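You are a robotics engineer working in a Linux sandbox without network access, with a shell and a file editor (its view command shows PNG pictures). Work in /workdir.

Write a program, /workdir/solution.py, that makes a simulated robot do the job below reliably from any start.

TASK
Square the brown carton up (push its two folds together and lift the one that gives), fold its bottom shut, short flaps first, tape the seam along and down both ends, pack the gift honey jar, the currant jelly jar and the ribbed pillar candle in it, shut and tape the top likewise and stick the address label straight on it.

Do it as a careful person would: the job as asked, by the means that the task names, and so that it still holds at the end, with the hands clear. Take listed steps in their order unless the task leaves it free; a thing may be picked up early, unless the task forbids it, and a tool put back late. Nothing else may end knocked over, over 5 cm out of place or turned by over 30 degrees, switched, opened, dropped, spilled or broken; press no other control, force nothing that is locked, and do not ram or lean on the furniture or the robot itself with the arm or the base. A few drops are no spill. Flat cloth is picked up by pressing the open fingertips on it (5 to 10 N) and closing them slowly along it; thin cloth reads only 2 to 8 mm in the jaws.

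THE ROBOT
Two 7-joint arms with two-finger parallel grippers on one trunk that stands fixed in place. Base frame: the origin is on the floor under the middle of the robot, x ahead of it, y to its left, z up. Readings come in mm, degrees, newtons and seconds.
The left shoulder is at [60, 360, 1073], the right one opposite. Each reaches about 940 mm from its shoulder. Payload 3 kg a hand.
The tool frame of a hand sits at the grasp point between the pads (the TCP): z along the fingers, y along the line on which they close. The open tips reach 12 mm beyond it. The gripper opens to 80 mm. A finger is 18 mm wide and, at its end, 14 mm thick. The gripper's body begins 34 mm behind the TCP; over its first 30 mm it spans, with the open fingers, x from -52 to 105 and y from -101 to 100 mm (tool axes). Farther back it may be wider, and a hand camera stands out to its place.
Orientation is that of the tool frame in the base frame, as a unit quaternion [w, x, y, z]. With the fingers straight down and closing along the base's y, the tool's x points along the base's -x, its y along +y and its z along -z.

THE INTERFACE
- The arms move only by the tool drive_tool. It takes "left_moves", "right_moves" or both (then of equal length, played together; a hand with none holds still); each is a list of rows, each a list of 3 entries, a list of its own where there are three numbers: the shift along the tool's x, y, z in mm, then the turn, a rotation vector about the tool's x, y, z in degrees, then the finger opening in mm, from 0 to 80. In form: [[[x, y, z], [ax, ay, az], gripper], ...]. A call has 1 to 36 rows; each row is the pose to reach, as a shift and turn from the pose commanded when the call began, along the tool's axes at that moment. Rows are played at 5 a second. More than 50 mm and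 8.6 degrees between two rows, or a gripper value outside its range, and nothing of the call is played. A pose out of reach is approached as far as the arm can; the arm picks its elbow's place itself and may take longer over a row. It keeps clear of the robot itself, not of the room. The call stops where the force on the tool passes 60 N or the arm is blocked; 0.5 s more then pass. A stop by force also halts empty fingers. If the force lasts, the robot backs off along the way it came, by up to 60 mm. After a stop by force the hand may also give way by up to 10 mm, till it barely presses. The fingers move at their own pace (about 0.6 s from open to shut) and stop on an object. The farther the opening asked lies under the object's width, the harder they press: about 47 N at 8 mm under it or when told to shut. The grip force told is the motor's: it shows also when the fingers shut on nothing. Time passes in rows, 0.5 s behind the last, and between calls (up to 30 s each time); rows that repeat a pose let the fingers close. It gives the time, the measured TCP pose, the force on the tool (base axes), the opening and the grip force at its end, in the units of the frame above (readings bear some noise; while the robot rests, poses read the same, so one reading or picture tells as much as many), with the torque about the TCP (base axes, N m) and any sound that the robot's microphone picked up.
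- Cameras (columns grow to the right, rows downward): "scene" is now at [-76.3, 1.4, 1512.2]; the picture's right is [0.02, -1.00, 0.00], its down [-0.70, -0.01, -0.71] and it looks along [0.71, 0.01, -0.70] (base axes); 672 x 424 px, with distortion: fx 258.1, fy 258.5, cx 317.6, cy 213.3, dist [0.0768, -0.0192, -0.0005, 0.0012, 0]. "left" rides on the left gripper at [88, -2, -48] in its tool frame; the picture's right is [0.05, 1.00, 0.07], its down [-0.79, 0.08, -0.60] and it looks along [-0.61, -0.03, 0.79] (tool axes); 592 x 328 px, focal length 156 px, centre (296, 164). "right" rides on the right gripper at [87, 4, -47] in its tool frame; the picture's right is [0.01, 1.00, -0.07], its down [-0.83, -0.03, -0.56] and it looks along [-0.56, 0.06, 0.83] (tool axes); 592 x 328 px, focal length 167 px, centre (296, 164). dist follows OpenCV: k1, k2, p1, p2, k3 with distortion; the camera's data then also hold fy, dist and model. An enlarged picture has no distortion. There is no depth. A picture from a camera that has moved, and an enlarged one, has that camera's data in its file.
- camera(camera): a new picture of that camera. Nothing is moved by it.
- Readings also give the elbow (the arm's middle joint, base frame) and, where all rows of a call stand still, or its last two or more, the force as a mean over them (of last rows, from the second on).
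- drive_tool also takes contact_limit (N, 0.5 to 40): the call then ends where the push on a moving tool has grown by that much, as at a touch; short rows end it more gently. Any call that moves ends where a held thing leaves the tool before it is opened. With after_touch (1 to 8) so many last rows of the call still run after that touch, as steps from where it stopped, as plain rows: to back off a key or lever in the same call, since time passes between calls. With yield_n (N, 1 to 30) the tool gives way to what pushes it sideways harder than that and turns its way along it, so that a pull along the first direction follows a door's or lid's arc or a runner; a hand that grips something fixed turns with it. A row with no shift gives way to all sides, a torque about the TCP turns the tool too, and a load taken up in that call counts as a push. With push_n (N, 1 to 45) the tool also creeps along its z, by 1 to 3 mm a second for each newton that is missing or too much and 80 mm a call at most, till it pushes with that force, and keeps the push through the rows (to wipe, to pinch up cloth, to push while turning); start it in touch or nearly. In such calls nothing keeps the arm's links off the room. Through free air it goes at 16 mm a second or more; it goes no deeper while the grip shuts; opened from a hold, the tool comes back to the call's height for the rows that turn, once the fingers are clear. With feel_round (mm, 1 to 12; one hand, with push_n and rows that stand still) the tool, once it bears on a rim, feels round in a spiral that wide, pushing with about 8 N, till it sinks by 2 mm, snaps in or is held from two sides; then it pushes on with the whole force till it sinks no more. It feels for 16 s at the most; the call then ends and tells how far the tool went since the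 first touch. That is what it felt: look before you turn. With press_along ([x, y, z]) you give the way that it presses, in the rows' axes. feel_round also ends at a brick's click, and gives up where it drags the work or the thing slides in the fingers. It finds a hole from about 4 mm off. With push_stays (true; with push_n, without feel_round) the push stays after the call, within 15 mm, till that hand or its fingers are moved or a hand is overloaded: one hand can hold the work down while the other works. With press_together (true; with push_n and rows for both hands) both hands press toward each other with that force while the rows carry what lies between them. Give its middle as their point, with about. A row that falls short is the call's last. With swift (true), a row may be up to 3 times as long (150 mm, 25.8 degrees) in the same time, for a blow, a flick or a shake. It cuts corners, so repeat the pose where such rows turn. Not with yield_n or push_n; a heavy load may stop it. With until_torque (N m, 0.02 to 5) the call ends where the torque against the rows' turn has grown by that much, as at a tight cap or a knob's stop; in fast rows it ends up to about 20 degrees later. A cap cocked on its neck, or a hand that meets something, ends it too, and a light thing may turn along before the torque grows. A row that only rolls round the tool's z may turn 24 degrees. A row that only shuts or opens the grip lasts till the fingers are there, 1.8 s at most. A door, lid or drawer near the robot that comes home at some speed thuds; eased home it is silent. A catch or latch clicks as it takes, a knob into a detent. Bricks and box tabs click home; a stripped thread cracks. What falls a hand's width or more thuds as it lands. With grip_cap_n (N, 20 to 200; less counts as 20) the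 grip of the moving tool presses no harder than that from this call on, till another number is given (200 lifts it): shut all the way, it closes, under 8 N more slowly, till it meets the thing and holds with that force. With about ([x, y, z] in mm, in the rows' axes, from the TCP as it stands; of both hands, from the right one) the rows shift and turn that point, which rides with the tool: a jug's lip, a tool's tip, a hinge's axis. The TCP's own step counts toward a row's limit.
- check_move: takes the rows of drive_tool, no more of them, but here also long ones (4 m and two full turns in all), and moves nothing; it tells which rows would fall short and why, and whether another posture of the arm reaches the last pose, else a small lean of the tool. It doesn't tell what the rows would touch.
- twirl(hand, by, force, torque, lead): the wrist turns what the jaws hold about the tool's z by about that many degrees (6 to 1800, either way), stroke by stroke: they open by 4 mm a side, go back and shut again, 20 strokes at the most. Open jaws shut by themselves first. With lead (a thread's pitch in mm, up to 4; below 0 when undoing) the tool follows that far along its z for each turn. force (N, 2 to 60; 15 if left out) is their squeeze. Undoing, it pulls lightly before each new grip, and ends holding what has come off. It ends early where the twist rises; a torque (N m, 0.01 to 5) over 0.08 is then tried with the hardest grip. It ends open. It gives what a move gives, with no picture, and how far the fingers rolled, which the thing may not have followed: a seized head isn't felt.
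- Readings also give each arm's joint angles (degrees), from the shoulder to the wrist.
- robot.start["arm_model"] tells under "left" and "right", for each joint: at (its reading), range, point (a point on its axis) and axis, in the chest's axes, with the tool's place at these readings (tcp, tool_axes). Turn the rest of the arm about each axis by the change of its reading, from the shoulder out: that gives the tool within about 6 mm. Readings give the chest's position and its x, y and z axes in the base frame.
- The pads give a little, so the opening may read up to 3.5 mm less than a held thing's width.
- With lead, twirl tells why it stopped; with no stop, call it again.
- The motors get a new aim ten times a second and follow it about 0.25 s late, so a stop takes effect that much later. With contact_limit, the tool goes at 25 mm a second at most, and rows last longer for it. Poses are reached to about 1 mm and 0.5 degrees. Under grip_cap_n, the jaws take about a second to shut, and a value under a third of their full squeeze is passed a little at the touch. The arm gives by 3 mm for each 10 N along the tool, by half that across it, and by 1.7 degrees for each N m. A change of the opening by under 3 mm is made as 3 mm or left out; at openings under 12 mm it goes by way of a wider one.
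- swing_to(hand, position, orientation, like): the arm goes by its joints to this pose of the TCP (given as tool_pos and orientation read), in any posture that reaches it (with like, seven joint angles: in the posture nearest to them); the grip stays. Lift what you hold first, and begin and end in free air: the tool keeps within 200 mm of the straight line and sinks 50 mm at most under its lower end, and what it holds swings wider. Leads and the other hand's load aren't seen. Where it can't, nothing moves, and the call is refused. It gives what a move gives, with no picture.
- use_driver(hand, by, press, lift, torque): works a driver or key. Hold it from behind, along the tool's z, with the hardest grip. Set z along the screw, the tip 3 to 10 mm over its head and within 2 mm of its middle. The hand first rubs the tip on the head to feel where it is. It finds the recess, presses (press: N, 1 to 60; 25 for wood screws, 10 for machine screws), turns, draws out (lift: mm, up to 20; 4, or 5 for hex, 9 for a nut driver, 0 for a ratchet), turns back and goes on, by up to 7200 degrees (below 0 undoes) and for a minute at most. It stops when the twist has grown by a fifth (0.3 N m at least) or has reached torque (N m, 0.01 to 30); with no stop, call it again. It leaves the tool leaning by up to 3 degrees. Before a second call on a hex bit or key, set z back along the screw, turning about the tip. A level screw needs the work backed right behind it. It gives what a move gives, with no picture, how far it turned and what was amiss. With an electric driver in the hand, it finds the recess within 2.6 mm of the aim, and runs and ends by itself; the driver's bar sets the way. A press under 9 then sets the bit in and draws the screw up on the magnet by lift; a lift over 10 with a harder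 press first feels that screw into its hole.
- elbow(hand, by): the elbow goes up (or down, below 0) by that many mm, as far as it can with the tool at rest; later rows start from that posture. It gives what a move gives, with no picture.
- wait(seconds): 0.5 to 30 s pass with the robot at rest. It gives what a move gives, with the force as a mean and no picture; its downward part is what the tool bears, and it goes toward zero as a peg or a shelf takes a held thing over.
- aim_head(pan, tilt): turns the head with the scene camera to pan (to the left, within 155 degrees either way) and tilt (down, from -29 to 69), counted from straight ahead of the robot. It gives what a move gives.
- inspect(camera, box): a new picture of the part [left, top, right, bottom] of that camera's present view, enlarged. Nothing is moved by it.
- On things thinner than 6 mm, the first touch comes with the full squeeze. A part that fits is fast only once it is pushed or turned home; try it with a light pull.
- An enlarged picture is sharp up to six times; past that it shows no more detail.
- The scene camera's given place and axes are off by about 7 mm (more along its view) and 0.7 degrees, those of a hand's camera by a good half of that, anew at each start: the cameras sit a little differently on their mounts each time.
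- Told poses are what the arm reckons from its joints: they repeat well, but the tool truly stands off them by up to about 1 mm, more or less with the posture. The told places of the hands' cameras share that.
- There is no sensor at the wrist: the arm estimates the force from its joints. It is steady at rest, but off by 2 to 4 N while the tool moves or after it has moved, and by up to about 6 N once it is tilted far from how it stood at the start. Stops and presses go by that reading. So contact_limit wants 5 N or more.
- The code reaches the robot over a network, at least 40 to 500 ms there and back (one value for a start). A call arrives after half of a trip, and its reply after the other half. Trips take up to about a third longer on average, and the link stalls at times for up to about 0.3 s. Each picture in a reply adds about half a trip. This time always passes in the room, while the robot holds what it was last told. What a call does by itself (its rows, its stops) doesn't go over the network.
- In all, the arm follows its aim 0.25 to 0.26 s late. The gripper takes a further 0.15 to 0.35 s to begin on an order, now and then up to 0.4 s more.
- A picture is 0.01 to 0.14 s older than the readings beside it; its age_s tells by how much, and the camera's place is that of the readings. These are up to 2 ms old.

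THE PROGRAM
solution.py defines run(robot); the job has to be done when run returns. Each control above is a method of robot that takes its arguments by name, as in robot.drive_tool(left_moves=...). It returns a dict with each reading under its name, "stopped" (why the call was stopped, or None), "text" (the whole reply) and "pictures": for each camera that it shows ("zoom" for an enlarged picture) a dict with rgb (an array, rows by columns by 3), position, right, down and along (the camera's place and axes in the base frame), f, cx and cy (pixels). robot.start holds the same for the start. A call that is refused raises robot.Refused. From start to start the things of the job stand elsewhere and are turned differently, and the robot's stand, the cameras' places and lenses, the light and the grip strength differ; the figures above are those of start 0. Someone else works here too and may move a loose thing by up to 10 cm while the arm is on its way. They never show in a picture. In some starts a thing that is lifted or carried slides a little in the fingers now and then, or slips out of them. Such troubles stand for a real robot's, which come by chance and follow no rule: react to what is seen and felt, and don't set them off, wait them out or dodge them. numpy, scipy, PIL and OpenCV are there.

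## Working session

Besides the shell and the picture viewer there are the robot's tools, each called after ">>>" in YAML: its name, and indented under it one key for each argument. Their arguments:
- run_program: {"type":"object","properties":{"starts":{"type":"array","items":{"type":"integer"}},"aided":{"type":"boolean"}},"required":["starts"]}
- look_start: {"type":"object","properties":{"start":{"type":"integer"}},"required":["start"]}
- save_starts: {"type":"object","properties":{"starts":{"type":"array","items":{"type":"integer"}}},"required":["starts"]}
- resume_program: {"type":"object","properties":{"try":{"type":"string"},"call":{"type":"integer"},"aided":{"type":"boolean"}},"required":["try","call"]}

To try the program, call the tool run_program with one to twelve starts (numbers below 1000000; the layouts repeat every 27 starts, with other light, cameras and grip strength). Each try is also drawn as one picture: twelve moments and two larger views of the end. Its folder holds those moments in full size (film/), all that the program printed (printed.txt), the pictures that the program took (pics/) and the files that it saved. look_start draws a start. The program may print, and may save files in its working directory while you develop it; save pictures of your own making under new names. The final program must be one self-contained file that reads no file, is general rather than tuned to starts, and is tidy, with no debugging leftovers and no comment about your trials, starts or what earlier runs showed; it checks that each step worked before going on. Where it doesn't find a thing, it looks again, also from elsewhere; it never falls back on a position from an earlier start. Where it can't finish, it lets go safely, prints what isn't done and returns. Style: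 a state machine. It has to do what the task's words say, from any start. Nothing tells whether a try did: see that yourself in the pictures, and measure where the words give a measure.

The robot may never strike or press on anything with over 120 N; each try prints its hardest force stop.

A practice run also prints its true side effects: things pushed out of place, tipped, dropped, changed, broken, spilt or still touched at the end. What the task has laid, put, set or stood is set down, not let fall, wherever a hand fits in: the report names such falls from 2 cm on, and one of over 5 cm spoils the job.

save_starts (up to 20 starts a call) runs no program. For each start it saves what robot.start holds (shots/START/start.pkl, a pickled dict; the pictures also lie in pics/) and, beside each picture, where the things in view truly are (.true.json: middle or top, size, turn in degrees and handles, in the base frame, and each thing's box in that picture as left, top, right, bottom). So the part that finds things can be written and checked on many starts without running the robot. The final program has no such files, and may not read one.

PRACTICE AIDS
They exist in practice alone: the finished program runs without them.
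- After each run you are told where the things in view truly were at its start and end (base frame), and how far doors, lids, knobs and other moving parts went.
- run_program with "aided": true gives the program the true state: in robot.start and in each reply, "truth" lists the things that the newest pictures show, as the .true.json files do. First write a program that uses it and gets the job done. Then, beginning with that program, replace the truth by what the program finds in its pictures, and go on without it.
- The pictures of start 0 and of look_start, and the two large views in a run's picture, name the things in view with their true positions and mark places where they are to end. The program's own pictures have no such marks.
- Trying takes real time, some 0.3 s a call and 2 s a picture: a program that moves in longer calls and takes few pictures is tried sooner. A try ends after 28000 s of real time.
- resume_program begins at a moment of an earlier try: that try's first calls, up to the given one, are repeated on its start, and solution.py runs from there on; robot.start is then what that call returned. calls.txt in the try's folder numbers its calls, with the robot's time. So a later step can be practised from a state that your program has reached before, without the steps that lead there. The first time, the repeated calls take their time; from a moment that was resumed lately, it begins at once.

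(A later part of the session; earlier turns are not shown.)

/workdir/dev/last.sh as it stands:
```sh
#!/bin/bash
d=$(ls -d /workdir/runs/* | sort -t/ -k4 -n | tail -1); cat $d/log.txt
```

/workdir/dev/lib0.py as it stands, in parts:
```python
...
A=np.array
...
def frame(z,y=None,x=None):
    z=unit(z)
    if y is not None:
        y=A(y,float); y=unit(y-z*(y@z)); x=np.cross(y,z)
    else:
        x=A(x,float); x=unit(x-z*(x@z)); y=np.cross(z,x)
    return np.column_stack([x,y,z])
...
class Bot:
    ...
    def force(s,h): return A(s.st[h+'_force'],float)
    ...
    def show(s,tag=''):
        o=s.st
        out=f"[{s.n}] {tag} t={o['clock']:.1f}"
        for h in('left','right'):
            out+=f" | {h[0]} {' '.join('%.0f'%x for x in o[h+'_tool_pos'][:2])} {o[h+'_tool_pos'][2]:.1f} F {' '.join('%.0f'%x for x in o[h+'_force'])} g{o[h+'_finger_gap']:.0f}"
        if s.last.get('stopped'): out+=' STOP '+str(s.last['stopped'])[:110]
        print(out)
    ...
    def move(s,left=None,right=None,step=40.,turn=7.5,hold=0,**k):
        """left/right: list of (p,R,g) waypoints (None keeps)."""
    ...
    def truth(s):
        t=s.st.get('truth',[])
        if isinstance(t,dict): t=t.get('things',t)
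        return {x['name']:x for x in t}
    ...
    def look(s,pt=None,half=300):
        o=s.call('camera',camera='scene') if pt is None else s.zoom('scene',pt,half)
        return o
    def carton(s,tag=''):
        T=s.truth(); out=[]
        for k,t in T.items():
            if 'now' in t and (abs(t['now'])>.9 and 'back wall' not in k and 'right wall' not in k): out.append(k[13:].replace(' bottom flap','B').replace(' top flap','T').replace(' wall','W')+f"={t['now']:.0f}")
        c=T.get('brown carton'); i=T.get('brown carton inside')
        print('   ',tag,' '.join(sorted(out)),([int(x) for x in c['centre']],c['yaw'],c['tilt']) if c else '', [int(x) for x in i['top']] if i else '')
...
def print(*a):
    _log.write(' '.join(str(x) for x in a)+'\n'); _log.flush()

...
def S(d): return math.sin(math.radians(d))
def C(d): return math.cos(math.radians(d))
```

>>> run_program:
  starts: [18]
  aided: true

```text
start 18: the program ran to its end; ended at 44 s after 31 calls; force stops 0; side effects: parcel right is still touched; parcel left is still touched; picture: runs/014_start18/film.png
truly, at the start (base frame, mm): brown carton middle [665.0, -23.0, 740.0], turned -82.0 degrees; gift honey jar middle [597.0, 284.0, 774.0], turned -7.0 degrees; brown carton inside top [623.0, -29.0, 822.0], turned -82.0 degrees; currant jelly jar middle [688.0, 265.0, 774.0], turned 118.0 degrees; ribbed pillar candle middle [762.0, 195.0, 769.0], turned -109.0 degrees; address label middle [863.0, 104.0, 814.0], turned -89.0 degrees; brown carton back bottom flap middle [600.0, -194.0, 750.0], turned to 0.0 degrees (shut 90.0, open 0.0); brown carton front bottom flap middle [577.0, -36.0, 740.0], turned to 0.0 degrees (shut 90.0, open 0.0); brown carton left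 bottom flap middle [576.0, -5.0, 747.0], turned to 0.0 degrees (shut 90.0, open 0.0); brown carton back wall middle [688.0, -181.0, 750.0], turned to 178.0 degrees (shut 90.0, open 0.0); brown carton left wall middle [660.0, 7.0, 747.0], turned to 2.0 degrees (shut 90.0, open 0.0); brown carton back top flap middle [775.0, -168.0, 750.0], turned to 0.0 degrees (shut 90.0, open 0.0); brown carton left top flap middle [744.0, 19.0, 747.0], turned to 0.0 degrees (shut 90.0, open 0.0); brown carton front top flap middle [753.0, -10.0, 740.0], turned to 0.0 degrees (shut 90.0, open 0.0); parcel string ball middle [775.0, 404.0, 769.0], turned -121.0 degrees
truly, at the end (base frame, mm): brown carton middle [681.0, -124.0, 748.0], turned -80.0 degrees; gift honey jar middle [597.0, 284.0, 774.0], turned -7.0 degrees; brown carton inside top [637.0, -130.0, 828.0], turned -80.0 degrees; currant jelly jar middle [688.0, 265.0, 774.0], turned 118.0 degrees; ribbed pillar candle middle [762.0, 195.0, 769.0], turned -109.0 degrees; address label middle [863.0, 104.0, 814.0], turned -89.0 degrees; brown carton left wall middle [657.0, 0.0, 827.0], turned to 99.2 degrees (shut 90.0, open 0.0); brown carton back wall middle [671.0, -97.0, 909.0], turned to 80.8 degrees (shut 90.0, open 0.0); brown carton right wall middle [695.0, -221.0, 831.0], turned to 99.2 degrees (shut 90.0, open 0.0); brown carton left top flap middle [741.0, 14.0, 830.0], turned to -0.0 degrees (shut 90.0, open 0.0); brown carton left bottom flap middle [574.0, -15.0, 824.0], turned to -0.0 degrees (shut 90.0, open 0.0); brown carton back top flap middle [758.0, -82.0, 912.0], turned to -0.0 degrees (shut 90.0, open 0.0); brown carton back bottom flap middle [583.0, -112.0, 906.0], turned to -0.0 degrees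 (shut 90.0, open 0.0); brown carton right top flap middle [778.0, -207.0, 834.0], turned to -0.0 degrees (shut 90.0, open 0.0); brown carton right bottom flap middle [611.0, -235.0, 828.0], turned to -0.0 degrees (shut 90.0, open 0.0); brown carton front top flap middle [769.0, -109.0, 752.0], turned to 0.1 degrees (shut 90.0, open 0.0)
truly, parts that move: brown carton back bottom flap turns from 90 (shut) to 0 (open) degrees: 0 at the start, 0 to 0 on the way, -0 at the end; brown carton front bottom flap turns from 90 (shut) to 0 (open) degrees: 0 at the start, 0 to 0.1 on the way, 0.1 at the end; brown carton left bottom flap turns from 90 (shut) to 0 (open) degrees: 0 at the start, 0 to 0 on the way, -0 at the end; brown carton back wall turns from 90 (shut) to 0 (open) degrees: 178 at the start, 80.8 to 178 on the way, 80.8 at the end; brown carton left wall turns from 90 (shut) to 0 (open) degrees: 2 at the start, 2 to 99.2 on the way, 99.2 at the end; brown carton back top flap turns from 90 (shut) to 0 (open) degrees: 0 at the start, 0 to 0 on the way, -0 at the end; brown carton left top flap turns from 90 (shut) to 0 (open) degrees: 0 at the start, 0 to 0 on the way, -0 at the end; brown carton front top flap turns from 90 (shut) to 0 (open) degrees: 0 at the start, 0 to 0.1 on the way, 0.1 at the end
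```

```bash
cd /workdir; dev/last.sh ; dev/mont.py -c 2 -w 500 last2
```

```text
[1]  t=4.1 | l 646 109 751.6 F -0 2 1 g40 | r 699 -265 760.4 F -2 0 -0 g80
[2]  t=6.0 | l 649 94 751.1 F -3 10 3 g40 | r 697 -252 760.0 F 1 -10 -2 g80
[3]  t=8.6 | l 649 94 751.1 F -2 11 3 g40 | r 697 -247 821.1 F 1 -10 1 g80
     leftW=2 ([665, -22, 758], -82.0, 9) [622, -15, 839]
[5]  t=10.3 | l 650 94 750.8 F -4 13 3 g40 | r 697 -247 821.5 F 1 -13 1 g80
     leftW=2 ([665, -22, 758], -82.0, 9) [622, -15, 839]
[6]  t=11.6 | l 650 94 750.8 F -4 16 2 g40 | r 698 -247 822.2 F 2 -14 1 g80
     leftW=2 ([666, -22, 759], -82.0, 10) [622, -15, 839]
[7]  t=13.0 | l 650 94 751.0 F -5 19 3 g40 | r 698 -247 822.2 F 2 -19 1 g80
     leftW=2 ([666, -22, 759], -82.0, 10) [622, -15, 839]
[8]  t=14.3 | l 652 94 750.9 F -5 23 5 g40 | r 697 -247 822.5 F 2 -20 1 g80
     leftW=2 ([666, -22, 759], -82.0, 10) [622, -15, 839]
[9]  t=15.6 | l 652 94 750.9 F -5 25 4 g40 | r 698 -247 823.4 F 3 -24 2 g80
     leftW=2 ([666, -22, 759], -82.0, 10) [622, -15, 840]
[10]  t=17.0 | l 652 94 750.8 F -5 26 5 g40 | r 698 -247 823.4 F 3 -26 3 g80
     leftW=2 ([666, -23, 759], -82.0, 10) [622, -15, 840]
[11]  t=18.3 | l 652 94 750.9 F -5 30 6 g40 | r 698 -247 823.9 F 4 -27 4 g80
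     leftW=2 ([666, -23, 759], -82.0, 10) [622, -15, 840]
[12]  t=19.7 | l 652 94 750.9 F -6 32 7 g40 | r 698 -247 823.9 F 4 -29 5 g80
     leftW=2 ([666, -23, 759], -82.0, 10) [622, -15, 840]
[13]  t=21.0 | l 653 93 751.2 F -6 36 8 g40 | r 698 -247 824.8 F 5 -32 5 g80
     leftW=2 ([666, -23, 760], -82.0, 10) [622, -15, 840]
[14]  t=22.4 | l 653 93 751.2 F -6 37 9 g40 | r 698 -247 825.0 F 5 -34 5 g80
     leftW=2 ([666, -23, 760], -82.0, 10) [622, -15, 840]
[15]  t=23.7 | l 653 93 751.2 F -7 39 9 g40 | r 698 -247 825.2 F 5 -37 7 g80
     leftW=2 ([666, -23, 760], -82.0, 10) [622, -15, 840]
[16]  t=25.0 | l 654 93 751.2 F -8 43 10 g40 | r 699 -247 825.3 F 5 -39 7 g80
     leftW=2 ([666, -23, 760], -82.0, 10) [622, -15, 840]
[17]  t=26.4 | l 654 93 751.2 F -8 45 10 g40 | r 698 -247 825.5 F 5 -41 8 g80
     leftW=2 ([666, -23, 760], -82.0, 10) [622, -15, 840]
[18]  t=27.7 | l 654 93 751.1 F -9 49 11 g40 | r 699 -247 826.4 F 6 -43 9 g80
     leftW=2 ([666, -24, 760], -82.0, 10) [622, -15, 840]
[19]  t=29.1 | l 654 93 751.2 F -9 51 11 g40 | r 699 -247 826.4 F 6 -45 9 g80
     leftW=2 ([666, -24, 760], -82.0, 10) [622, -15, 841]
[20]  t=30.4 | l 655 93 751.2 F -9 54 11 g40 | r 699 -247 826.7 F 6 -48 10 g80
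     leftW=2 ([666, -24, 760], -82.0, 10) [623, -15, 841]
[21]  t=31.7 | l 655 88 751.1 F -8 46 10 g40 | r 699 -240 833.3 F 4 -40 19 g80
     leftW=30 ([668, -31, 740], -82.0, 0) [627, -37, 822]
     leftW=30 ([668, -31, 740], -82.0, 0) [627, -37, 822]
used 66.99999999999973
[23] 30 t=33.8 | l 655 80 751.1 F -4 36 7 g40 | r 698 -235 850.9 F 5 -25 16 g80
     leftW=38 ([669, -38, 740], -82.0, 0) [627, -45, 822]
[24] 40 t=35.6 | l 653 73 752.1 F -2 16 2 g40 | r 696 -228 869.5 F 1 -12 10 g80
     leftW=48 ([668, -47, 742], -81.0, 1) [627, -54, 823]
[25] 50 t=37.1 | l 653 66 753.1 F -1 5 -1 g40 | r 693 -221 884.3 F 0 -3 2 g80
     leftW=56 ([668, -56, 743], -81.0, 1) [626, -64, 825]
[26] 60 t=38.7 | l 654 56 753.8 F -1 4 -2 g40 | r 692 -210 899.4 F 0 -1 -0 g80
     leftW=65 ([669, -66, 745], -81.0, 1) [627, -75, 827]
[28] 70 t=40.6 | l 655 46 754.1 F -0 2 -3 g40 | r 690 -199 911.4 F 0 -2 -1 g80
     leftW=73 ([671, -77, 747], -81.0, 1) [629, -85, 828]
[29] 80 t=42.3 | l 656 33 754.3 F 1 4 -3 g40 | r 688 -187 918.3 F 0 -2 2 g80
     leftW=83 ([673, -91, 748], -81.0, 1) [630, -99, 829]
[30] 90 t=43.8 | l 659 19 754.4 F 0 4 -3 g40 | r 686 -173 920.8 F 1 -2 1 g80
     leftW=99 ([681, -124, 748], -80.0, 2) [637, -130, 828]
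/workdir/runs/014_start18 (1000, 313) ['033_zoom.png', '038_zoom.png']
```

View /tmp/m.png

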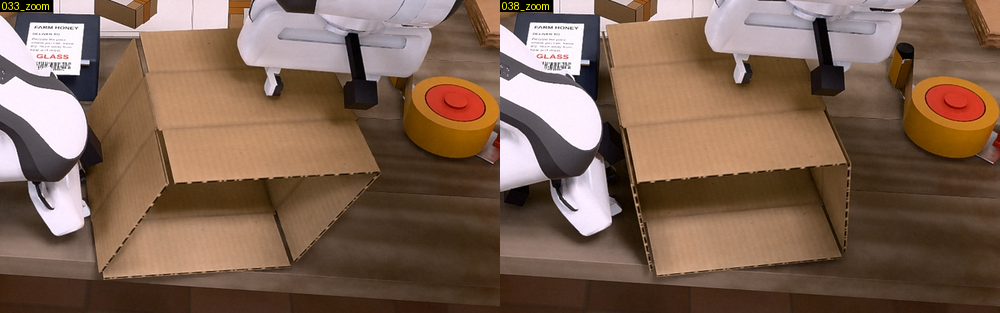

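```bash
cd /workdir
cat > dev/e.py <<'E'
def run(robot):
    b=Bot(robot)
    def geo():
        T=b.truth(); c=T['brown carton inside']
        u=A([C(c['yaw']),S(c['yaw']),0]); v=np.cross(Z,u); c0=A(c['top'])+42*v; c0[2]=zt
        return u,c0-110*u,c0+110*u,c0+270*u
    zt=b.truth()['brown carton inside']['top'][2]-83
    def left(pt,tl):
        R=frame(-Z*C(tl)+u*S(tl),x=-u); return pt+Z*18*max(0,S(tl))-R@A([-9,0,12]),R,40
    def right(pt,al,g):
        R=frame(-Z*C(al)-u*S(al),y=-u); return pt-R@A([0,-g/2,12]),R,g
    first=True
    for tl,hr,lift in((10,8.5,25),(10,3,25),(0,8.5,25),(10,6.5,25),(13,8.5,25),(10,8.5,0)):
        u,L,H,F=geo()
        pl=L-u*15+Z*.2; pr=F+u*12+Z*hr
        hs=(200,30,0) if first else (30,0); first=False
        b.move(left=[left(pl+Z*h,tl) for h in hs],right=[right(pr+Z*h,9,80) for h in hs])
        pl=pl+u*19; pr=pr-u*17
        b.move(left=[left(pl,tl)],right=[right(pr,9,80)],step=5,hold=2)
        pr=pr+Z*lift-u*1
        b.move(left=[left(pl,tl)],right=[right(pr,9,80)],step=10,hold=2); b.look(H,300)
        fs=[]
        for k in range(12):
            pl=pl+u*2.5; pr=pr-u*2.5
            b.move(left=[left(pl,tl)],right=[right(pr,9,80)],hold=1)
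            T=b.truth(); fs.append(int(np.linalg.norm(b.force('left'))))
            if 'brown carton left wall' in T and T['brown carton left wall']['now']>3.5 or fs[-1]>48 or b.last['stopped']: break
        print('trial',tl,hr,lift,fs); b.show(); b.carton()
        u,L,H,F=geo(); pl=L-u*3
        b.move(left=[left(pl+Z*.2,tl)]*2+[left(pl-u*15+Z*30,tl)],right=[right(F+Z*(hr+lift)-u*6,9,80),right(F+Z*hr-u*3,9,80),right(F+u*15+Z*30,9,80)],step=10)
        b.carton()
        b.move(right=[right(H+Z*50,0,80),right(H+Z*11,0,80),right(H+Z*50,0,80)],step=20); b.look(H,300); b.carton()
E
cat dev/lib0.py dev/e.py > solution.py
```

```text
(no output)
```

>>> run_program:
  starts: [18]
  aided: true

```text
start 18: the program ran to its end; ended at 107 s after 69 calls; force stops 0; side effects: none; picture: runs/015_start18/film.png
truly, at the start (base frame, mm): brown carton middle [665.0, -23.0, 740.0], turned -82.0 degrees; gift honey jar middle [597.0, 284.0, 774.0], turned -7.0 degrees; brown carton inside top [623.0, -29.0, 822.0], turned -82.0 degrees; currant jelly jar middle [688.0, 265.0, 774.0], turned 118.0 degrees; ribbed pillar candle middle [762.0, 195.0, 769.0], turned -109.0 degrees; address label middle [863.0, 104.0, 814.0], turned -89.0 degrees; brown carton back bottom flap middle [600.0, -194.0, 750.0], turned to 0.0 degrees (shut 90.0, open 0.0); brown carton front bottom flap middle [577.0, -36.0, 740.0], turned to 0.0 degrees (shut 90.0, open 0.0); brown carton left bottom flap middle [576.0, -5.0, 747.0], turned to 0.0 degrees (shut 90.0, open 0.0); brown carton back wall middle [688.0, -181.0, 750.0], turned to 178.0 degrees (shut 90.0, open 0.0); brown carton left wall middle [660.0, 7.0, 747.0], turned to 2.0 degrees (shut 90.0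, open 0.0); brown carton back top flap middle [775.0, -168.0, 750.0], turned to 0.0 degrees (shut 90.0, open 0.0); brown carton left top flap middle [744.0, 19.0, 747.0], turned to 0.0 degrees (shut 90.0, open 0.0); brown carton front top flap middle [753.0, -10.0, 740.0], turned to 0.0 degrees (shut 90.0, open 0.0); parcel string ball middle [775.0, 404.0, 769.0], turned -121.0 degrees
truly, at the end (base frame, mm): brown carton middle [669.0, -1.0, 740.0], turned -82.0 degrees; gift honey jar middle [597.0, 284.0, 774.0], turned -7.0 degrees; brown carton inside top [627.0, -6.0, 822.0], turned -82.0 degrees; currant jelly jar middle [688.0, 265.0, 774.0], turned 118.0 degrees; ribbed pillar candle middle [762.0, 195.0, 769.0], turned -109.0 degrees; address label middle [863.0, 104.0, 814.0], turned -89.0 degrees; brown carton back wall middle [691.0, -159.0, 750.0], turned to 178.0 degrees (shut 90.0, open 0.0); brown carton left wall middle [665.0, 29.0, 747.0], turned to 2.0 degrees (shut 90.0, open 0.0); brown carton front top flap middle [757.0, 12.0, 740.0], turned to 0.1 degrees (shut 90.0, open 0.0); brown carton front bottom flap middle [581.0, -13.0, 740.0], turned to 0.0 degrees (shut 90.0, open 0.0); brown carton back bottom flap middle [603.0, -171.0, 750.0], turned to -0.0 degrees (shut 90.0, open 0.0); brown carton back top flap middle [779.0, -146.0, 750.0], turned to -0.0 degrees (shut 90.0, open 0.0); brown carton left top flap middle [749.0, 41.0, 747.0], turned to -0.0 degrees (shut 90.0, open 0.0); brown carton left bottom flap middle [580.0, 17.0, 747.0], turned to -0.0 degrees (shut 90.0, open 0.0); brown carton right bottom flap middle [611.0, -201.0, 743.0], turned to -0.0 degrees (shut 90.0, open 0.0); label feeder middle [889.0, 104.0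, 776.0], turned -89.0 degrees
truly, parts that move: brown carton back bottom flap turns from 90 (shut) to 0 (open) degrees: 0 at the start, 0 to 0 on the way, -0 at the end; brown carton front bottom flap turns from 90 (shut) to 0 (open) degrees: 0 at the start, 0 to 0 on the way, 0 at the end; brown carton left bottom flap turns from 90 (shut) to 0 (open) degrees: 0 at the start, 0 to 0 on the way, -0 at the end; brown carton back wall turns from 90 (shut) to 0 (open) degrees: 178 at the start, 166.8 to 178 on the way, 178 at the end; brown carton left wall turns from 90 (shut) to 0 (open) degrees: 2 at the start, 2 to 13.2 on the way, 2 at the end; brown carton back top flap turns from 90 (shut) to 0 (open) degrees: 0 at the start, 0 to 0 on the way, -0 at the end; brown carton left top flap turns from 90 (shut) to 0 (open) degrees: 0 at the start, 0 to 0 on the way, -0 at the end; brown carton front top flap turns from 90 (shut) to 0 (open) degrees: 0 at the start, 0 to 0.1 on the way, 0.1 at the end
```

```bash
cd /workdir; dev/last.sh
```

```text
trial 10 8.5 25 [13]
[5]  t=9.4 | l 650 96 752.6 F -3 13 1 g40 | r 697 -251 790.8 F 2 -11 0 g80
     leftW=11 ([665, -24, 740], -82.0, 0) [623, -30, 822]
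     leftW=2 ([663, -21, 740], -82.0, 0) [621, -27, 822]
     leftW=2 ([663, -21, 740], -82.0, 0) [621, -27, 822]
trial 10 3 25 [14, 18, 25, 29, 33, 39, 44, 50]
[20]  t=30.8 | l 649 97 752.7 F -13 48 10 g40 | r 696 -249 787.5 F 6 -42 2 g80
     leftW=2 ([666, -21, 748], -82.0, 4) [623, -21, 830]
     leftW=2 ([664, -12, 740], -82.0, 0) [623, -18, 822]
     leftW=2 ([664, -12, 740], -82.0, 0) [623, -18, 822]
trial 0 8.5 25 [14]
[28]  t=44.7 | l 650 105 750.9 F -2 14 3 g40 | r 697 -240 791.0 F 1 -9 0 g80
     leftW=11 ([665, -13, 740], -82.0, 0) [623, -19, 822]
     leftW=2 ([665, -10, 740], -82.0, 0) [623, -15, 822]
     leftW=2 ([665, -10, 740], -82.0, 0) [623, -15, 822]
trial 10 6.5 25 [17, 20, 25, 28, 34, 39, 42]
[42]  t=64.9 | l 652 109 752.8 F -10 40 7 g40 | r 699 -236 792.9 F 6 -37 6 g80
     leftW=13 ([668, -10, 740], -82.0, 0) [626, -16, 822]
     leftW=2 ([667, -6, 740], -82.0, 0) [625, -12, 822]
     leftW=2 ([667, -6, 740], -82.0, 0) [625, -12, 822]
trial 13 8.5 25 [14]
[50]  t=78.7 | l 652 113 752.7 F -2 14 -1 g40 | r 700 -234 790.7 F 1 -11 1 g80
     leftW=11 ([667, -7, 741], -82.0, 0) [626, -13, 822]
     leftW=2 ([666, -4, 740], -82.0, 0) [625, -10, 822]
     leftW=2 ([666, -4, 740], -82.0, 0) [625, -10, 822]
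trial 10 8.5 0 [15, 18, 24, 28, 32, 37, 42, 46, 52]
[66]  t=101.0 | l 655 114 752.9 F -11 51 6 g40 | r 701 -234 766.7 F 6 -49 0 g80
     leftW=3 ([670, -5, 740], -82.0, 0) [628, -10, 822]
     leftW=2 ([669, -1, 740], -82.0, 0) [627, -6, 822]
     leftW=2 ([669, -1, 740], -82.0, 0) [627, -6, 822]
```

```bash
cd /workdir
cat > dev/e.py <<'E'
def run(robot):
    b=Bot(robot)
    zt=b.truth()['brown carton inside']['top'][2]-83
    def geo():
        T=b.truth(); c=T['brown carton inside']
        u=A([C(c['yaw']),S(c['yaw']),0]); v=np.cross(Z,u); c0=A(c['top'])+42*v; c0[2]=zt
        return u,c0-110*u,c0+110*u,c0+270*u
    def left(pt,tl):
        R=frame(-Z*C(tl)+u*S(tl),x=-u); return pt+Z*18*max(0,S(tl))-R@A([-9,0,12]),R,40
    def right(pt,al,g):
        R=frame(-Z*C(al)-u*S(al),y=-u); return pt-R@A([0,-g/2,12]),R,g
    u,L,H,F=geo(); hr=9.5
    pl=L-u*15+Z*.2; pr=F+u*12+Z*hr
    b.move(left=[left(pl+Z*h,8) for h in(200,30,0)],right=[right(pr+Z*h,9,80) for h in(200,30,0)])
    b.move(left=[left(L+u*4,8)],right=[right(F-u*5+Z*hr,9,80)],step=5,hold=2); b.show()
    def pose(th,pre,dz=0):
        d=160*(1-C(th))
        return left(L+u*(d+pre)*.5,np.interp(th,[30,70],[8,33])),right(F-u*(d+pre)*.5+Z*(np.interp(th,[2,30,60],[hr-5.6,1,-1])+160*S(th)+dz),np.interp(th,[30,70],[9,5.7]),80)
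    b.look(H+Z*50,300)
    for seq in((5,10),(15,20),(30,40),(50,60),(70,80)):
        W=[pose(th,np.interp(th,[10,40],[11,4])) for th in seq]
        b.move(left=[w[0] for w in W],right=[w[1] for w in W],step=10,hold=1); b.show(seq[-1]); b.carton()
    b.move(right=[pose(80,4,-4)[1]],hold=1); b.show('press'); b.carton()
    p,R=b.cmd['left']; b.move(left=[(p-u*30+Z*10,),(p-u*150+Z*150,)]); b.show(); b.look(H+Z*50,300); b.carton()
    Hh=F-u*(160*(1-C(80))+4)*.5-u*160*C(80)
    def top(th,dz): return right(Hh+u*160*C(min(th,125))+Z*(160*S(th)-1+dz),5.7,80)
    for th in(90,100,110,120,130,140,150):
        b.move(right=[top(th-5,-4),top(th,-4)],step=10,hold=1); b.show(th); b.carton()
    b.look(H+Z*50,300)
    for th in(140,130,120,110,100,90):
        b.move(right=[top(th+5,0),top(th,3)],step=10,hold=1); b.show(th); b.carton()
    b.move(right=[top(90,50)]); b.look(H+Z*50,300); b.carton()
E
cat dev/lib0.py dev/e.py > solution.py
```

```text
(no output)
```

>>> run_program:
  starts: [18]
  aided: true

```text
start 18: the program ran to its end; ended at 44 s after 27 calls; force stops 0; side effects: none; picture: runs/016_start18/film.png
truly, at the start (base frame, mm): brown carton middle [665.0, -23.0, 740.0], turned -82.0 degrees; gift honey jar middle [597.0, 284.0, 774.0], turned -7.0 degrees; brown carton inside top [623.0, -29.0, 822.0], turned -82.0 degrees; currant jelly jar middle [688.0, 265.0, 774.0], turned 118.0 degrees; ribbed pillar candle middle [762.0, 195.0, 769.0], turned -109.0 degrees; address label middle [863.0, 104.0, 814.0], turned -89.0 degrees; brown carton back bottom flap middle [600.0, -194.0, 750.0], turned to 0.0 degrees (shut 90.0, open 0.0); brown carton front bottom flap middle [577.0, -36.0, 740.0], turned to 0.0 degrees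 (shut 90.0, open 0.0); brown carton left bottom flap middle [576.0, -5.0, 747.0], turned to 0.0 degrees (shut 90.0, open 0.0); brown carton back wall middle [688.0, -181.0, 750.0], turned to 178.0 degrees (shut 90.0, open 0.0); brown carton left wall middle [660.0, 7.0, 747.0], turned to 2.0 degrees (shut 90.0, open 0.0); brown carton back top flap middle [775.0, -168.0, 750.0], turned to 0.0 degrees (shut 90.0, open 0.0); brown carton left top flap middle [744.0, 19.0, 747.0], turned to 0.0 degrees (shut 90.0, open 0.0); brown carton front top flap middle [753.0, -10.0, 740.0], turned to 0.0 degrees (shut 90.0, open 0.0); parcel string ball middle [775.0, 404.0, 769.0], turned -121.0 degrees
truly, at the end (base frame, mm): brown carton middle [665.0, -19.0, 740.0], turned -82.0 degrees; gift honey jar middle [597.0, 284.0, 774.0], turned -7.0 degrees; brown carton inside top [623.0, -25.0, 822.0], turned -82.0 degrees; currant jelly jar middle [688.0, 265.0, 774.0], turned 118.0 degrees; ribbed pillar candle middle [762.0, 195.0, 769.0], turned -109.0 degrees; address label middle [863.0, 104.0, 814.0], turned -89.0 degrees; brown carton back wall middle [686.0, -163.0, 810.0], turned to 155.8 degrees (shut 90.0, open 0.0); brown carton back bottom flap middle [598.0, -176.0, 810.0], turned to 0.0 degrees (shut 90.0, open 0.0); brown carton back top flap middle [773.0, -150.0, 810.0], turned to 0.0 degrees (shut 90.0, open 0.0); brown carton left wall middle [659.0, 19.0, 777.0], turned to 24.2 degrees (shut 90.0, open 0.0); brown carton right bottom flap middle [607.0, -213.0, 773.0], turned to -0.0 degrees (shut 90.0, open 0.0); brown carton left top flap middle [744.0, 31.0, 777.0], turned to 0.0 degrees (shut 90.0, open 0.0); brown carton left bottom flap middle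 [575.0, 7.0, 777.0], turned to 0.0 degrees (shut 90.0, open 0.0); brown carton front top flap middle [753.0, -6.0, 740.0], turned to 0.0 degrees (shut 90.0, open 0.0); brown carton front bottom flap middle [577.0, -31.0, 740.0], turned to 0.0 degrees (shut 90.0, open 0.0); parcel string ball middle [775.0, 404.0, 769.0], turned -121.0 degrees
truly, parts that move: brown carton back bottom flap turns from 90 (shut) to 0 (open) degrees: 0 at the start, 0 to 0 on the way, 0 at the end; brown carton front bottom flap turns from 90 (shut) to 0 (open) degrees: 0 at the start, 0 to 0 on the way, 0 at the end; brown carton left bottom flap turns from 90 (shut) to 0 (open) degrees: 0 at the start, 0 to 0 on the way, 0 at the end; brown carton back wall turns from 90 (shut) to 0 (open) degrees: 178 at the start, 97.7 to 178 on the way, 155.8 at the end; brown carton left wall turns from 90 (shut) to 0 (open) degrees: 2 at the start, 2 to 82.3 on the way, 24.2 at the end; brown carton back top flap turns from 90 (shut) to 0 (open) degrees: 0 at the start, 0 to 0 on the way, 0 at the end; brown carton left top flap turns from 90 (shut) to 0 (open) degrees: 0 at the start, 0 to 0 on the way, 0 at the end; brown carton front top flap turns from 90 (shut) to 0 (open) degrees: 0 at the start, 0 to 0 on the way, 0 at the end
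```

```bash
cd /workdir; dev/last.sh; dev/mont.py -c 3 -w 450 last3
```

```text
[2]  t=6.0 | l 649 96 752.1 F -2 9 2 g40 | r 697 -253 766.3 F 1 -9 -1 g80
[4] 10 t=7.9 | l 650 95 751.9 F -2 11 2 g40 | r 697 -252 788.6 F 0 -8 0 g80
     leftW=10 ([665, -24, 740], -82.0, 0) [624, -30, 822]
[5] 20 t=9.7 | l 650 92 752.0 F -2 11 3 g40 | r 697 -249 814.9 F 1 -9 2 g80
     leftW=17 ([666, -27, 743], -82.0, 1) [624, -31, 824]
[6] 40 t=11.8 | l 651 79 752.7 F -1 7 -0 g40 | r 695 -235 860.9 F -0 -6 2 g80
     leftW=40 ([667, -41, 741], -82.0, 1) [626, -48, 823]
[7] 60 t=13.8 | l 654 60 753.7 F 1 6 -2 g40 | r 692 -213 896.4 F -2 -6 6 g80
     leftW=61 ([671, -62, 744], -82.0, 2) [630, -71, 825]
[8] 80 t=15.5 | l 657 35 753.8 F -0 8 -1 g40 | r 689 -186 915.5 F -1 -3 7 g80
     leftW=82 ([675, -87, 745], -82.0, 2) [634, -97, 827]
[9] press t=16.6 | l 657 35 753.8 F 0 7 -2 g40 | r 689 -186 915.3 F -3 -5 14 g80
     leftW=82 ([675, -88, 745], -82.0, 2) [634, -97, 827]
[10]  t=19.3 | l 637 180 904.0 F -0 1 0 g40 | r 688 -184 907.3 F 1 1 1 g80
     leftW=26 ([665, -19, 740], -82.0, 0) [623, -25, 822]
[12] 90 t=21.4 | l 637 181 904.0 F -0 1 0 g40 | r 684 -158 910.0 F 0 -1 0 g80
     leftW=26 ([665, -19, 740], -82.0, 0) [623, -25, 822]
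[13] 100 t=23.2 | l 637 181 904.0 F -0 1 0 g40 | r 680 -130 907.4 F 0 0 1 g80
     leftW=26 ([665, -19, 740], -82.0, 0) [623, -25, 822]
[14] 110 t=24.9 | l 637 181 904.0 F -0 1 0 g40 | r 676 -103 900.8 F 0 0 -0 g80
     leftW=26 ([665, -19, 740], -82.0, 0) [623, -25, 822]
[15] 120 t=26.7 | l 637 181 904.0 F -0 1 0 g40 | r 672 -78 888.9 F 0 1 0 g80
     leftW=26 ([665, -19, 740], -82.0, 0) [623, -25, 822]
[16] 130 t=28.2 | l 637 181 904.0 F -0 1 0 g40 | r 671 -66 872.4 F -1 1 0 g80
     leftW=26 ([665, -19, 740], -82.0, 0) [623, -25, 822]
[17] 140 t=29.8 | l 637 181 904.0 F -0 1 -1 g40 | r 671 -66 852.8 F -1 0 1 g80
     leftW=26 ([665, -19, 740], -82.0, 0) [623, -25, 822]
[18] 150 t=31.5 | l 637 181 904.0 F -0 1 -1 g40 | r 671 -66 830.0 F -1 0 0 g80
     leftW=24 ([665, -19, 740], -82.0, 0) [623, -25, 822]
[20] 140 t=33.6 | l 637 180 903.9 F -0 1 -1 g40 | r 671 -66 859.9 F 0 0 -1 g80
     leftW=24 ([665, -19, 740], -82.0, 0) [623, -25, 822]
[21] 130 t=35.1 | l 637 180 903.9 F -1 1 -0 g40 | r 671 -66 879.1 F 2 -0 -0 g80
     leftW=24 ([665, -19, 740], -82.0, 0) [623, -25, 822]
[22] 120 t=36.7 | l 637 180 903.9 F -1 1 -0 g40 | r 672 -78 895.3 F -1 1 0 g80
     leftW=24 ([665, -19, 740], -82.0, 0) [623, -25, 822]
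[23] 110 t=38.4 | l 637 181 903.9 F -1 1 -0 g40 | r 676 -103 907.0 F 1 2 -1 g80
     leftW=24 ([665, -19, 740], -82.0, 0) [623, -25, 822]
[24] 100 t=40.2 | l 637 180 904.0 F -1 1 -1 g40 | r 680 -130 914.2 F 2 -0 -2 g80
     leftW=24 ([665, -19, 740], -82.0, 0) [623, -25, 822]
[25] 90 t=41.9 | l 637 181 903.9 F -1 1 -2 g40 | r 683 -158 917.5 F 0 1 2 g80
     leftW=24 ([665, -19, 740], -82.0, 0) [623, -25, 822]
     leftW=24 ([665, -19, 740], -82.0, 0) [623, -25, 822]
/workdir/runs/016_start18 (1350, 282) ['014_zoom.png', '024_zoom.png', '034_zoom.png']
```

View /tmp/m.png

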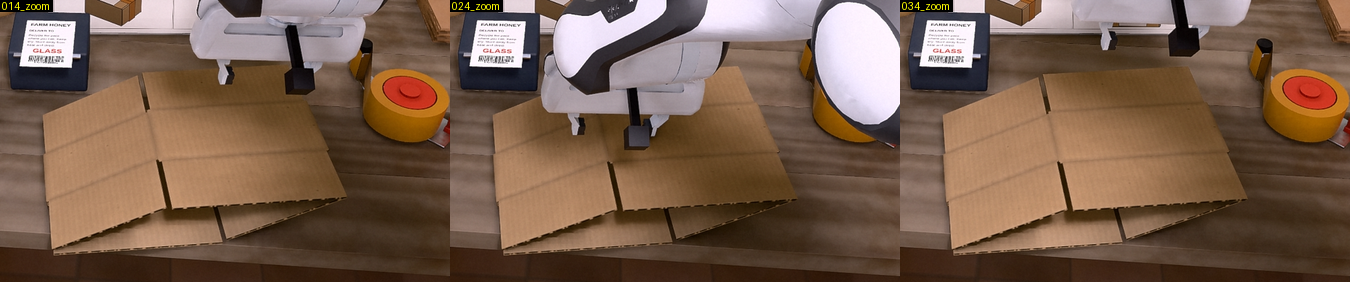

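```bash
cd /workdir; cat > dev/e.py <<'E'
def run(robot):
    b=Bot(robot)
    zt=b.truth()['brown carton inside']['top'][2]-83
    def geo():
        T=b.truth(); c=T['brown carton inside']
        u=A([C(c['yaw']),S(c['yaw']),0]); v=np.cross(Z,u); c0=A(c['top'])+42*v; c0[2]=zt
        return u,c0-110*u,c0+110*u,c0+270*u
    def left(pt,tl):
        R=frame(-Z*C(tl)+u*S(tl),x=-u); return pt+Z*18*max(0,S(tl))-R@A([-9,0,12]),R,40
    def right(pt,al,g):
        R=frame(-Z*C(al)-u*S(al),y=-u); return pt-R@A([0,-g/2,12]),R,g
    u,L,H,F=geo(); hr=9.5
    pl=L-u*15+Z*.2; pr=F+u*12+Z*hr
    b.move(left=[left(pl+Z*h,8) for h in(200,30,0)],right=[right(pr+Z*h,9,80) for h in(200,30,0)])
    b.move(left=[left(L+u*4,8)],right=[right(F-u*5+Z*hr,9,80)],step=5,hold=2); b.show()
    def pose(th,pre,dz=0):
        d=160*(1-C(th)); back=max(0,5-81*C(th)/S(th))
        return left(L+u*((d+pre)*.6-back),np.interp(th,[30,70],[8,33])),right(F-u*(d+pre)*.4+Z*(np.interp(th,[2,30,60,90],[hr-5.6,1,-1,-4])+160*S(th)+dz),np.interp(th,[30,70],[9,5.7]),80)
    b.look(H+Z*50,300)
    for seq in((5,10,15,20),(30,40,50,60),(70,80),(90,),(100,),(108,)):
        W=[pose(th,np.interp(th,[10,40],[11,3])) for th in seq]
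        b.move(left=[w[0] for w in W],right=[w[1] for w in W],step=10,hold=1); b.show(seq[-1]); b.carton()
    p,R=b.cmd['left']; b.move(left=[(p-u*30+Z*10,),(p-u*150+Z*150,)]); b.show(); b.look(H+Z*50,300); b.carton()
    Hh=F-u*(160*(1-C(108))+3)*.4-u*160*C(108)
    def top(th,dz): return right(Hh+u*160*C(min(th,125))+Z*(160*S(th)-1+dz),5.7,80)
    for th in(120,135,150):
        b.move(right=[top(th-7,-4),top(th,-4)],step=10,hold=1); b.show(th); b.carton()
    b.look(H+Z*50,300)
    for mx in(160,170,178,None):
        b.move(right=[top(th,0) for th in (140,130,120,110,100,90)]+[top(90,30)],step=10,hold=1); b.carton('released')
        if mx is None: break
        b.look(H+Z*50,300)
        T=b.truth(); th0=T['brown carton left wall']['now']; u,L,Hh,F=geo(); Hh=Hh+u*3
        if th0<80: break
        b.move(right=[top(th0,30),top(th0,-4)]+[top(th,-4) for th in np.linspace(th0,mx,12)],step=10,hold=2); b.show(mx); b.carton()
    b.look(H+Z*50,300); b.carton()
E
cat dev/lib0.py dev/e.py > solution.py
```

```text
(no output)
```

>>> run_program:
  starts: [18]
  aided: true

```text
start 18: the program ran to its end; ended at 63 s after 27 calls; force stops 4, the hardest at 80 N; side effects: none; picture: runs/017_start18/film.png
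truly, at the start (base frame, mm): brown carton middle [665.0, -23.0, 740.0], turned -82.0 degrees; gift honey jar middle [597.0, 284.0, 774.0], turned -7.0 degrees; brown carton inside top [623.0, -29.0, 822.0], turned -82.0 degrees; currant jelly jar middle [688.0, 265.0, 774.0], turned 118.0 degrees; ribbed pillar candle middle [762.0, 195.0, 769.0], turned -109.0 degrees; address label middle [863.0, 104.0, 814.0], turned -89.0 degrees; brown carton back bottom flap middle [600.0, -194.0, 750.0], turned to 0.0 degrees (shut 90.0, open 0.0); brown carton front bottom flap middle [577.0, -36.0, 740.0], turned to 0.0 degrees (shut 90.0, open 0.0); brown carton left bottom flap middle [576.0, -5.0, 747.0], turned to 0.0 degrees (shut 90.0, open 0.0); brown carton back wall middle [688.0, -181.0, 750.0], turned to 178.0 degrees (shut 90.0, open 0.0); brown carton left wall middle [660.0, 7.0, 747.0], turned to 2.0 degrees (shut 90.0, open 0.0); brown carton back top flap middle [775.0, -168.0, 750.0], turned to 0.0 degrees (shut 90.0, open 0.0); brown carton left top flap middle [744.0, 19.0, 747.0], turned to 0.0 degrees (shut 90.0, open 0.0); brown carton front top flap middle [753.0, -10.0, 740.0], turned to 0.0 degrees (shut 90.0, open 0.0); parcel string ball middle [775.0, 404.0, 769.0], turned -121.0 degrees
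truly, at the end (base frame, mm): brown carton middle [685.0, -171.0, 740.0], turned -80.0 degrees; gift honey jar middle [597.0, 284.0, 774.0], turned -7.0 degrees; brown carton inside top [643.0, -178.0, 822.0], turned -80.0 degrees; currant jelly jar middle [688.0, 265.0, 774.0], turned 118.0 degrees; ribbed pillar candle middle [762.0, 195.0, 769.0], turned -109.0 degrees; address label middle [863.0, 104.0, 814.0], turned -89.0 degrees; brown carton back wall middle [684.0, -164.0, 904.0], turned to 87.4 degrees (shut 90.0, open 0.0); brown carton back bottom flap middle [596.0, -179.0, 904.0], turned to 0.0 degrees (shut 90.0, open 0.0); brown carton back top flap middle [771.0, -149.0, 904.0], turned to 0.0 degrees (shut 90.0, open 0.0); brown carton right wall middle [703.0, -278.0, 822.0], turned to 92.6 degrees (shut 90.0, open 0.0); brown carton right bottom flap middle [620.0, -292.0, 822.0], turned to 0.0 degrees (shut 90.0, open 0.0); brown carton right top flap middle [787.0, -263.0, 822.0], turned to 0.0 degrees (shut 90.0, open 0.0); brown carton left wall middle [665.0, -57.0, 822.0], turned to 92.6 degrees (shut 90.0, open 0.0); brown carton front bottom flap middle [597.0, -186.0, 740.0], turned to 0.0 degrees (shut 90.0, open 0.0); brown carton front top flap middle [772.0, -156.0, 740.0], turned to 0.1 degrees (shut 90.0, open 0.0); brown carton left bottom flap middle [581.0, -72.0, 822.0], turned to -0.0 degrees (shut 90.0, open 0.0)
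truly, parts that move: brown carton back bottom flap turns from 90 (shut) to 0 (open) degrees: 0 at the start, 0 to 0 on the way, 0 at the end; brown carton front bottom flap turns from 90 (shut) to 0 (open) degrees: 0 at the start, 0 to 0 on the way, 0 at the end; brown carton left bottom flap turns from 90 (shut) to 0 (open) degrees: 0 at the start, 0 to 0 on the way, -0 at the end; brown carton back wall turns from 90 (shut) to 0 (open) degrees: 178 at the start, 45 to 178 on the way, 87.4 at the end; brown carton left wall turns from 90 (shut) to 0 (open) degrees: 2 at the start, 2 to 135 on the way, 92.6 at the end; brown carton back top flap turns from 90 (shut) to 0 (open) degrees: 0 at the start, 0 to 0 on the way, 0 at the end; brown carton left top flap turns from 90 (shut) to 0 (open) degrees: 0 at the start, 0 to 0 on the way, -0 at the end; brown carton front top flap turns from 90 (shut) to 0 (open) degrees: 0 at the start, 0 to 0.1 on the way, 0.1 at the end
```

```bash
cd /workdir; dev/last.sh; dev/mont.py -c 3 -w 450 last3
```

```text
[2]  t=6.0 | l 648 96 752.1 F -2 8 2 g40 | r 697 -253 766.3 F 1 -9 -1 g80
[4] 20 t=8.7 | l 650 90 751.9 F -2 9 3 g40 | r 697 -251 814.6 F 1 -7 1 g80
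     leftW=17 ([667, -29, 742], -82.0, 1) [625, -33, 824]
[5] 60 t=11.9 | l 655 52 753.6 F -1 9 0 g40 | r 693 -222 896.0 F -1 -5 7 g80
     leftW=61 ([672, -70, 744], -82.0, 2) [631, -78, 825]
[6] 80 t=13.6 | l 659 22 753.8 F -3 8 -1 g40 | r 691 -200 915.0 F -2 -3 11 g80
     leftW=82 ([677, -100, 745], -82.0, 2) [636, -110, 827]
[7] 90 t=14.9 | l 661 13 753.7 F -3 12 0 g40 | r 690 -191 918.0 F 1 -6 12 g80
     leftW=90 ([680, -114, 745], -82.0, 2) [639, -124, 827]
[8] 100 t=16.3 | l 661 8 753.6 F 0 6 -1 g40 | r 688 -178 916.3 F -1 -2 14 g80
     leftW=103 ([682, -134, 746], -81.0, 3) [641, -144, 827]
[9] 108 t=17.6 | l 661 5 754.1 F 0 4 -2 g40 | r 686 -167 910.3 F -2 0 13 g80
     leftW=112 ([684, -148, 746], -81.0, 3) [643, -158, 828]
[10]  t=19.7 | l 640 153 904.0 F -0 1 -1 g40 | r 685 -168 902.8 F 0 -1 2 g80
     leftW=111 ([684, -149, 740], -81.0, 0) [642, -155, 822]
[12] 120 t=21.8 | l 640 153 903.9 F 0 1 -2 g40 | r 681 -137 888.6 F -1 -1 2 g80
     leftW=123 ([683, -145, 740], -81.0, 0) [642, -152, 822]
[13] 135 t=23.6 | l 640 153 904.0 F -1 1 -2 g40 | r 680 -126 866.7 F -3 -1 9 g80
     leftW=135 ([684, -151, 740], -81.0, 0) [643, -157, 822]
[14] 150 t=25.3 | l 640 153 903.8 F -0 2 -1 g40 | r 682 -124 864.4 F -1 2 5 g80 STOP stopped in row 5 (right hand): the force on the tool passed its limit at 66 N (the readings are from after the
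     leftW=135 ([685, -148, 740], -81.0, 0) [644, -154, 822]
    released leftW=86 ([684, -148, 740], -81.0, 0) [642, -155, 822]
[18] 160 t=36.4 | l 640 153 903.7 F -0 0 -1 g40 | r 684 -131 865.2 F -0 3 6 g80 STOP stopped in row 27 (right hand): the force on the tool passed its limit at 68 N (the readings are from after th
     leftW=135 ([685, -157, 740], -81.0, 0) [643, -163, 822]
    released leftW=90 ([684, -156, 740], -81.0, 0) [642, -162, 822]
[21] 170 t=47.3 | l 640 154 904.2 F -1 2 -1 g40 | r 684 -136 864.4 F -3 0 5 g80 STOP stopped in row 28 (right hand): the force on the tool passed its limit at 80 N (the readings are from after th
     leftW=135 ([685, -161, 740], -81.0, 0) [643, -168, 822]
    released leftW=92 ([685, -162, 740], -81.0, 0) [643, -169, 822]
[25] 178 t=58.6 | l 640 154 903.6 F -1 2 -2 g40 | r 686 -144 865.3 F -2 1 4 g80 STOP stopped in row 6 (right hand): the force on the tool passed its limit at 80 N (the readings are from after the
     leftW=135 ([686, -171, 740], -80.0, 0) [645, -178, 822]
    released leftW=93 ([685, -171, 740], -80.0, 0) [643, -178, 822]
     leftW=93 ([685, -171, 740], -80.0, 0) [643, -178, 822]
/workdir/runs/017_start18 (1350, 282) ['026_zoom.png', '030_zoom.png', '036_zoom.png']
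```

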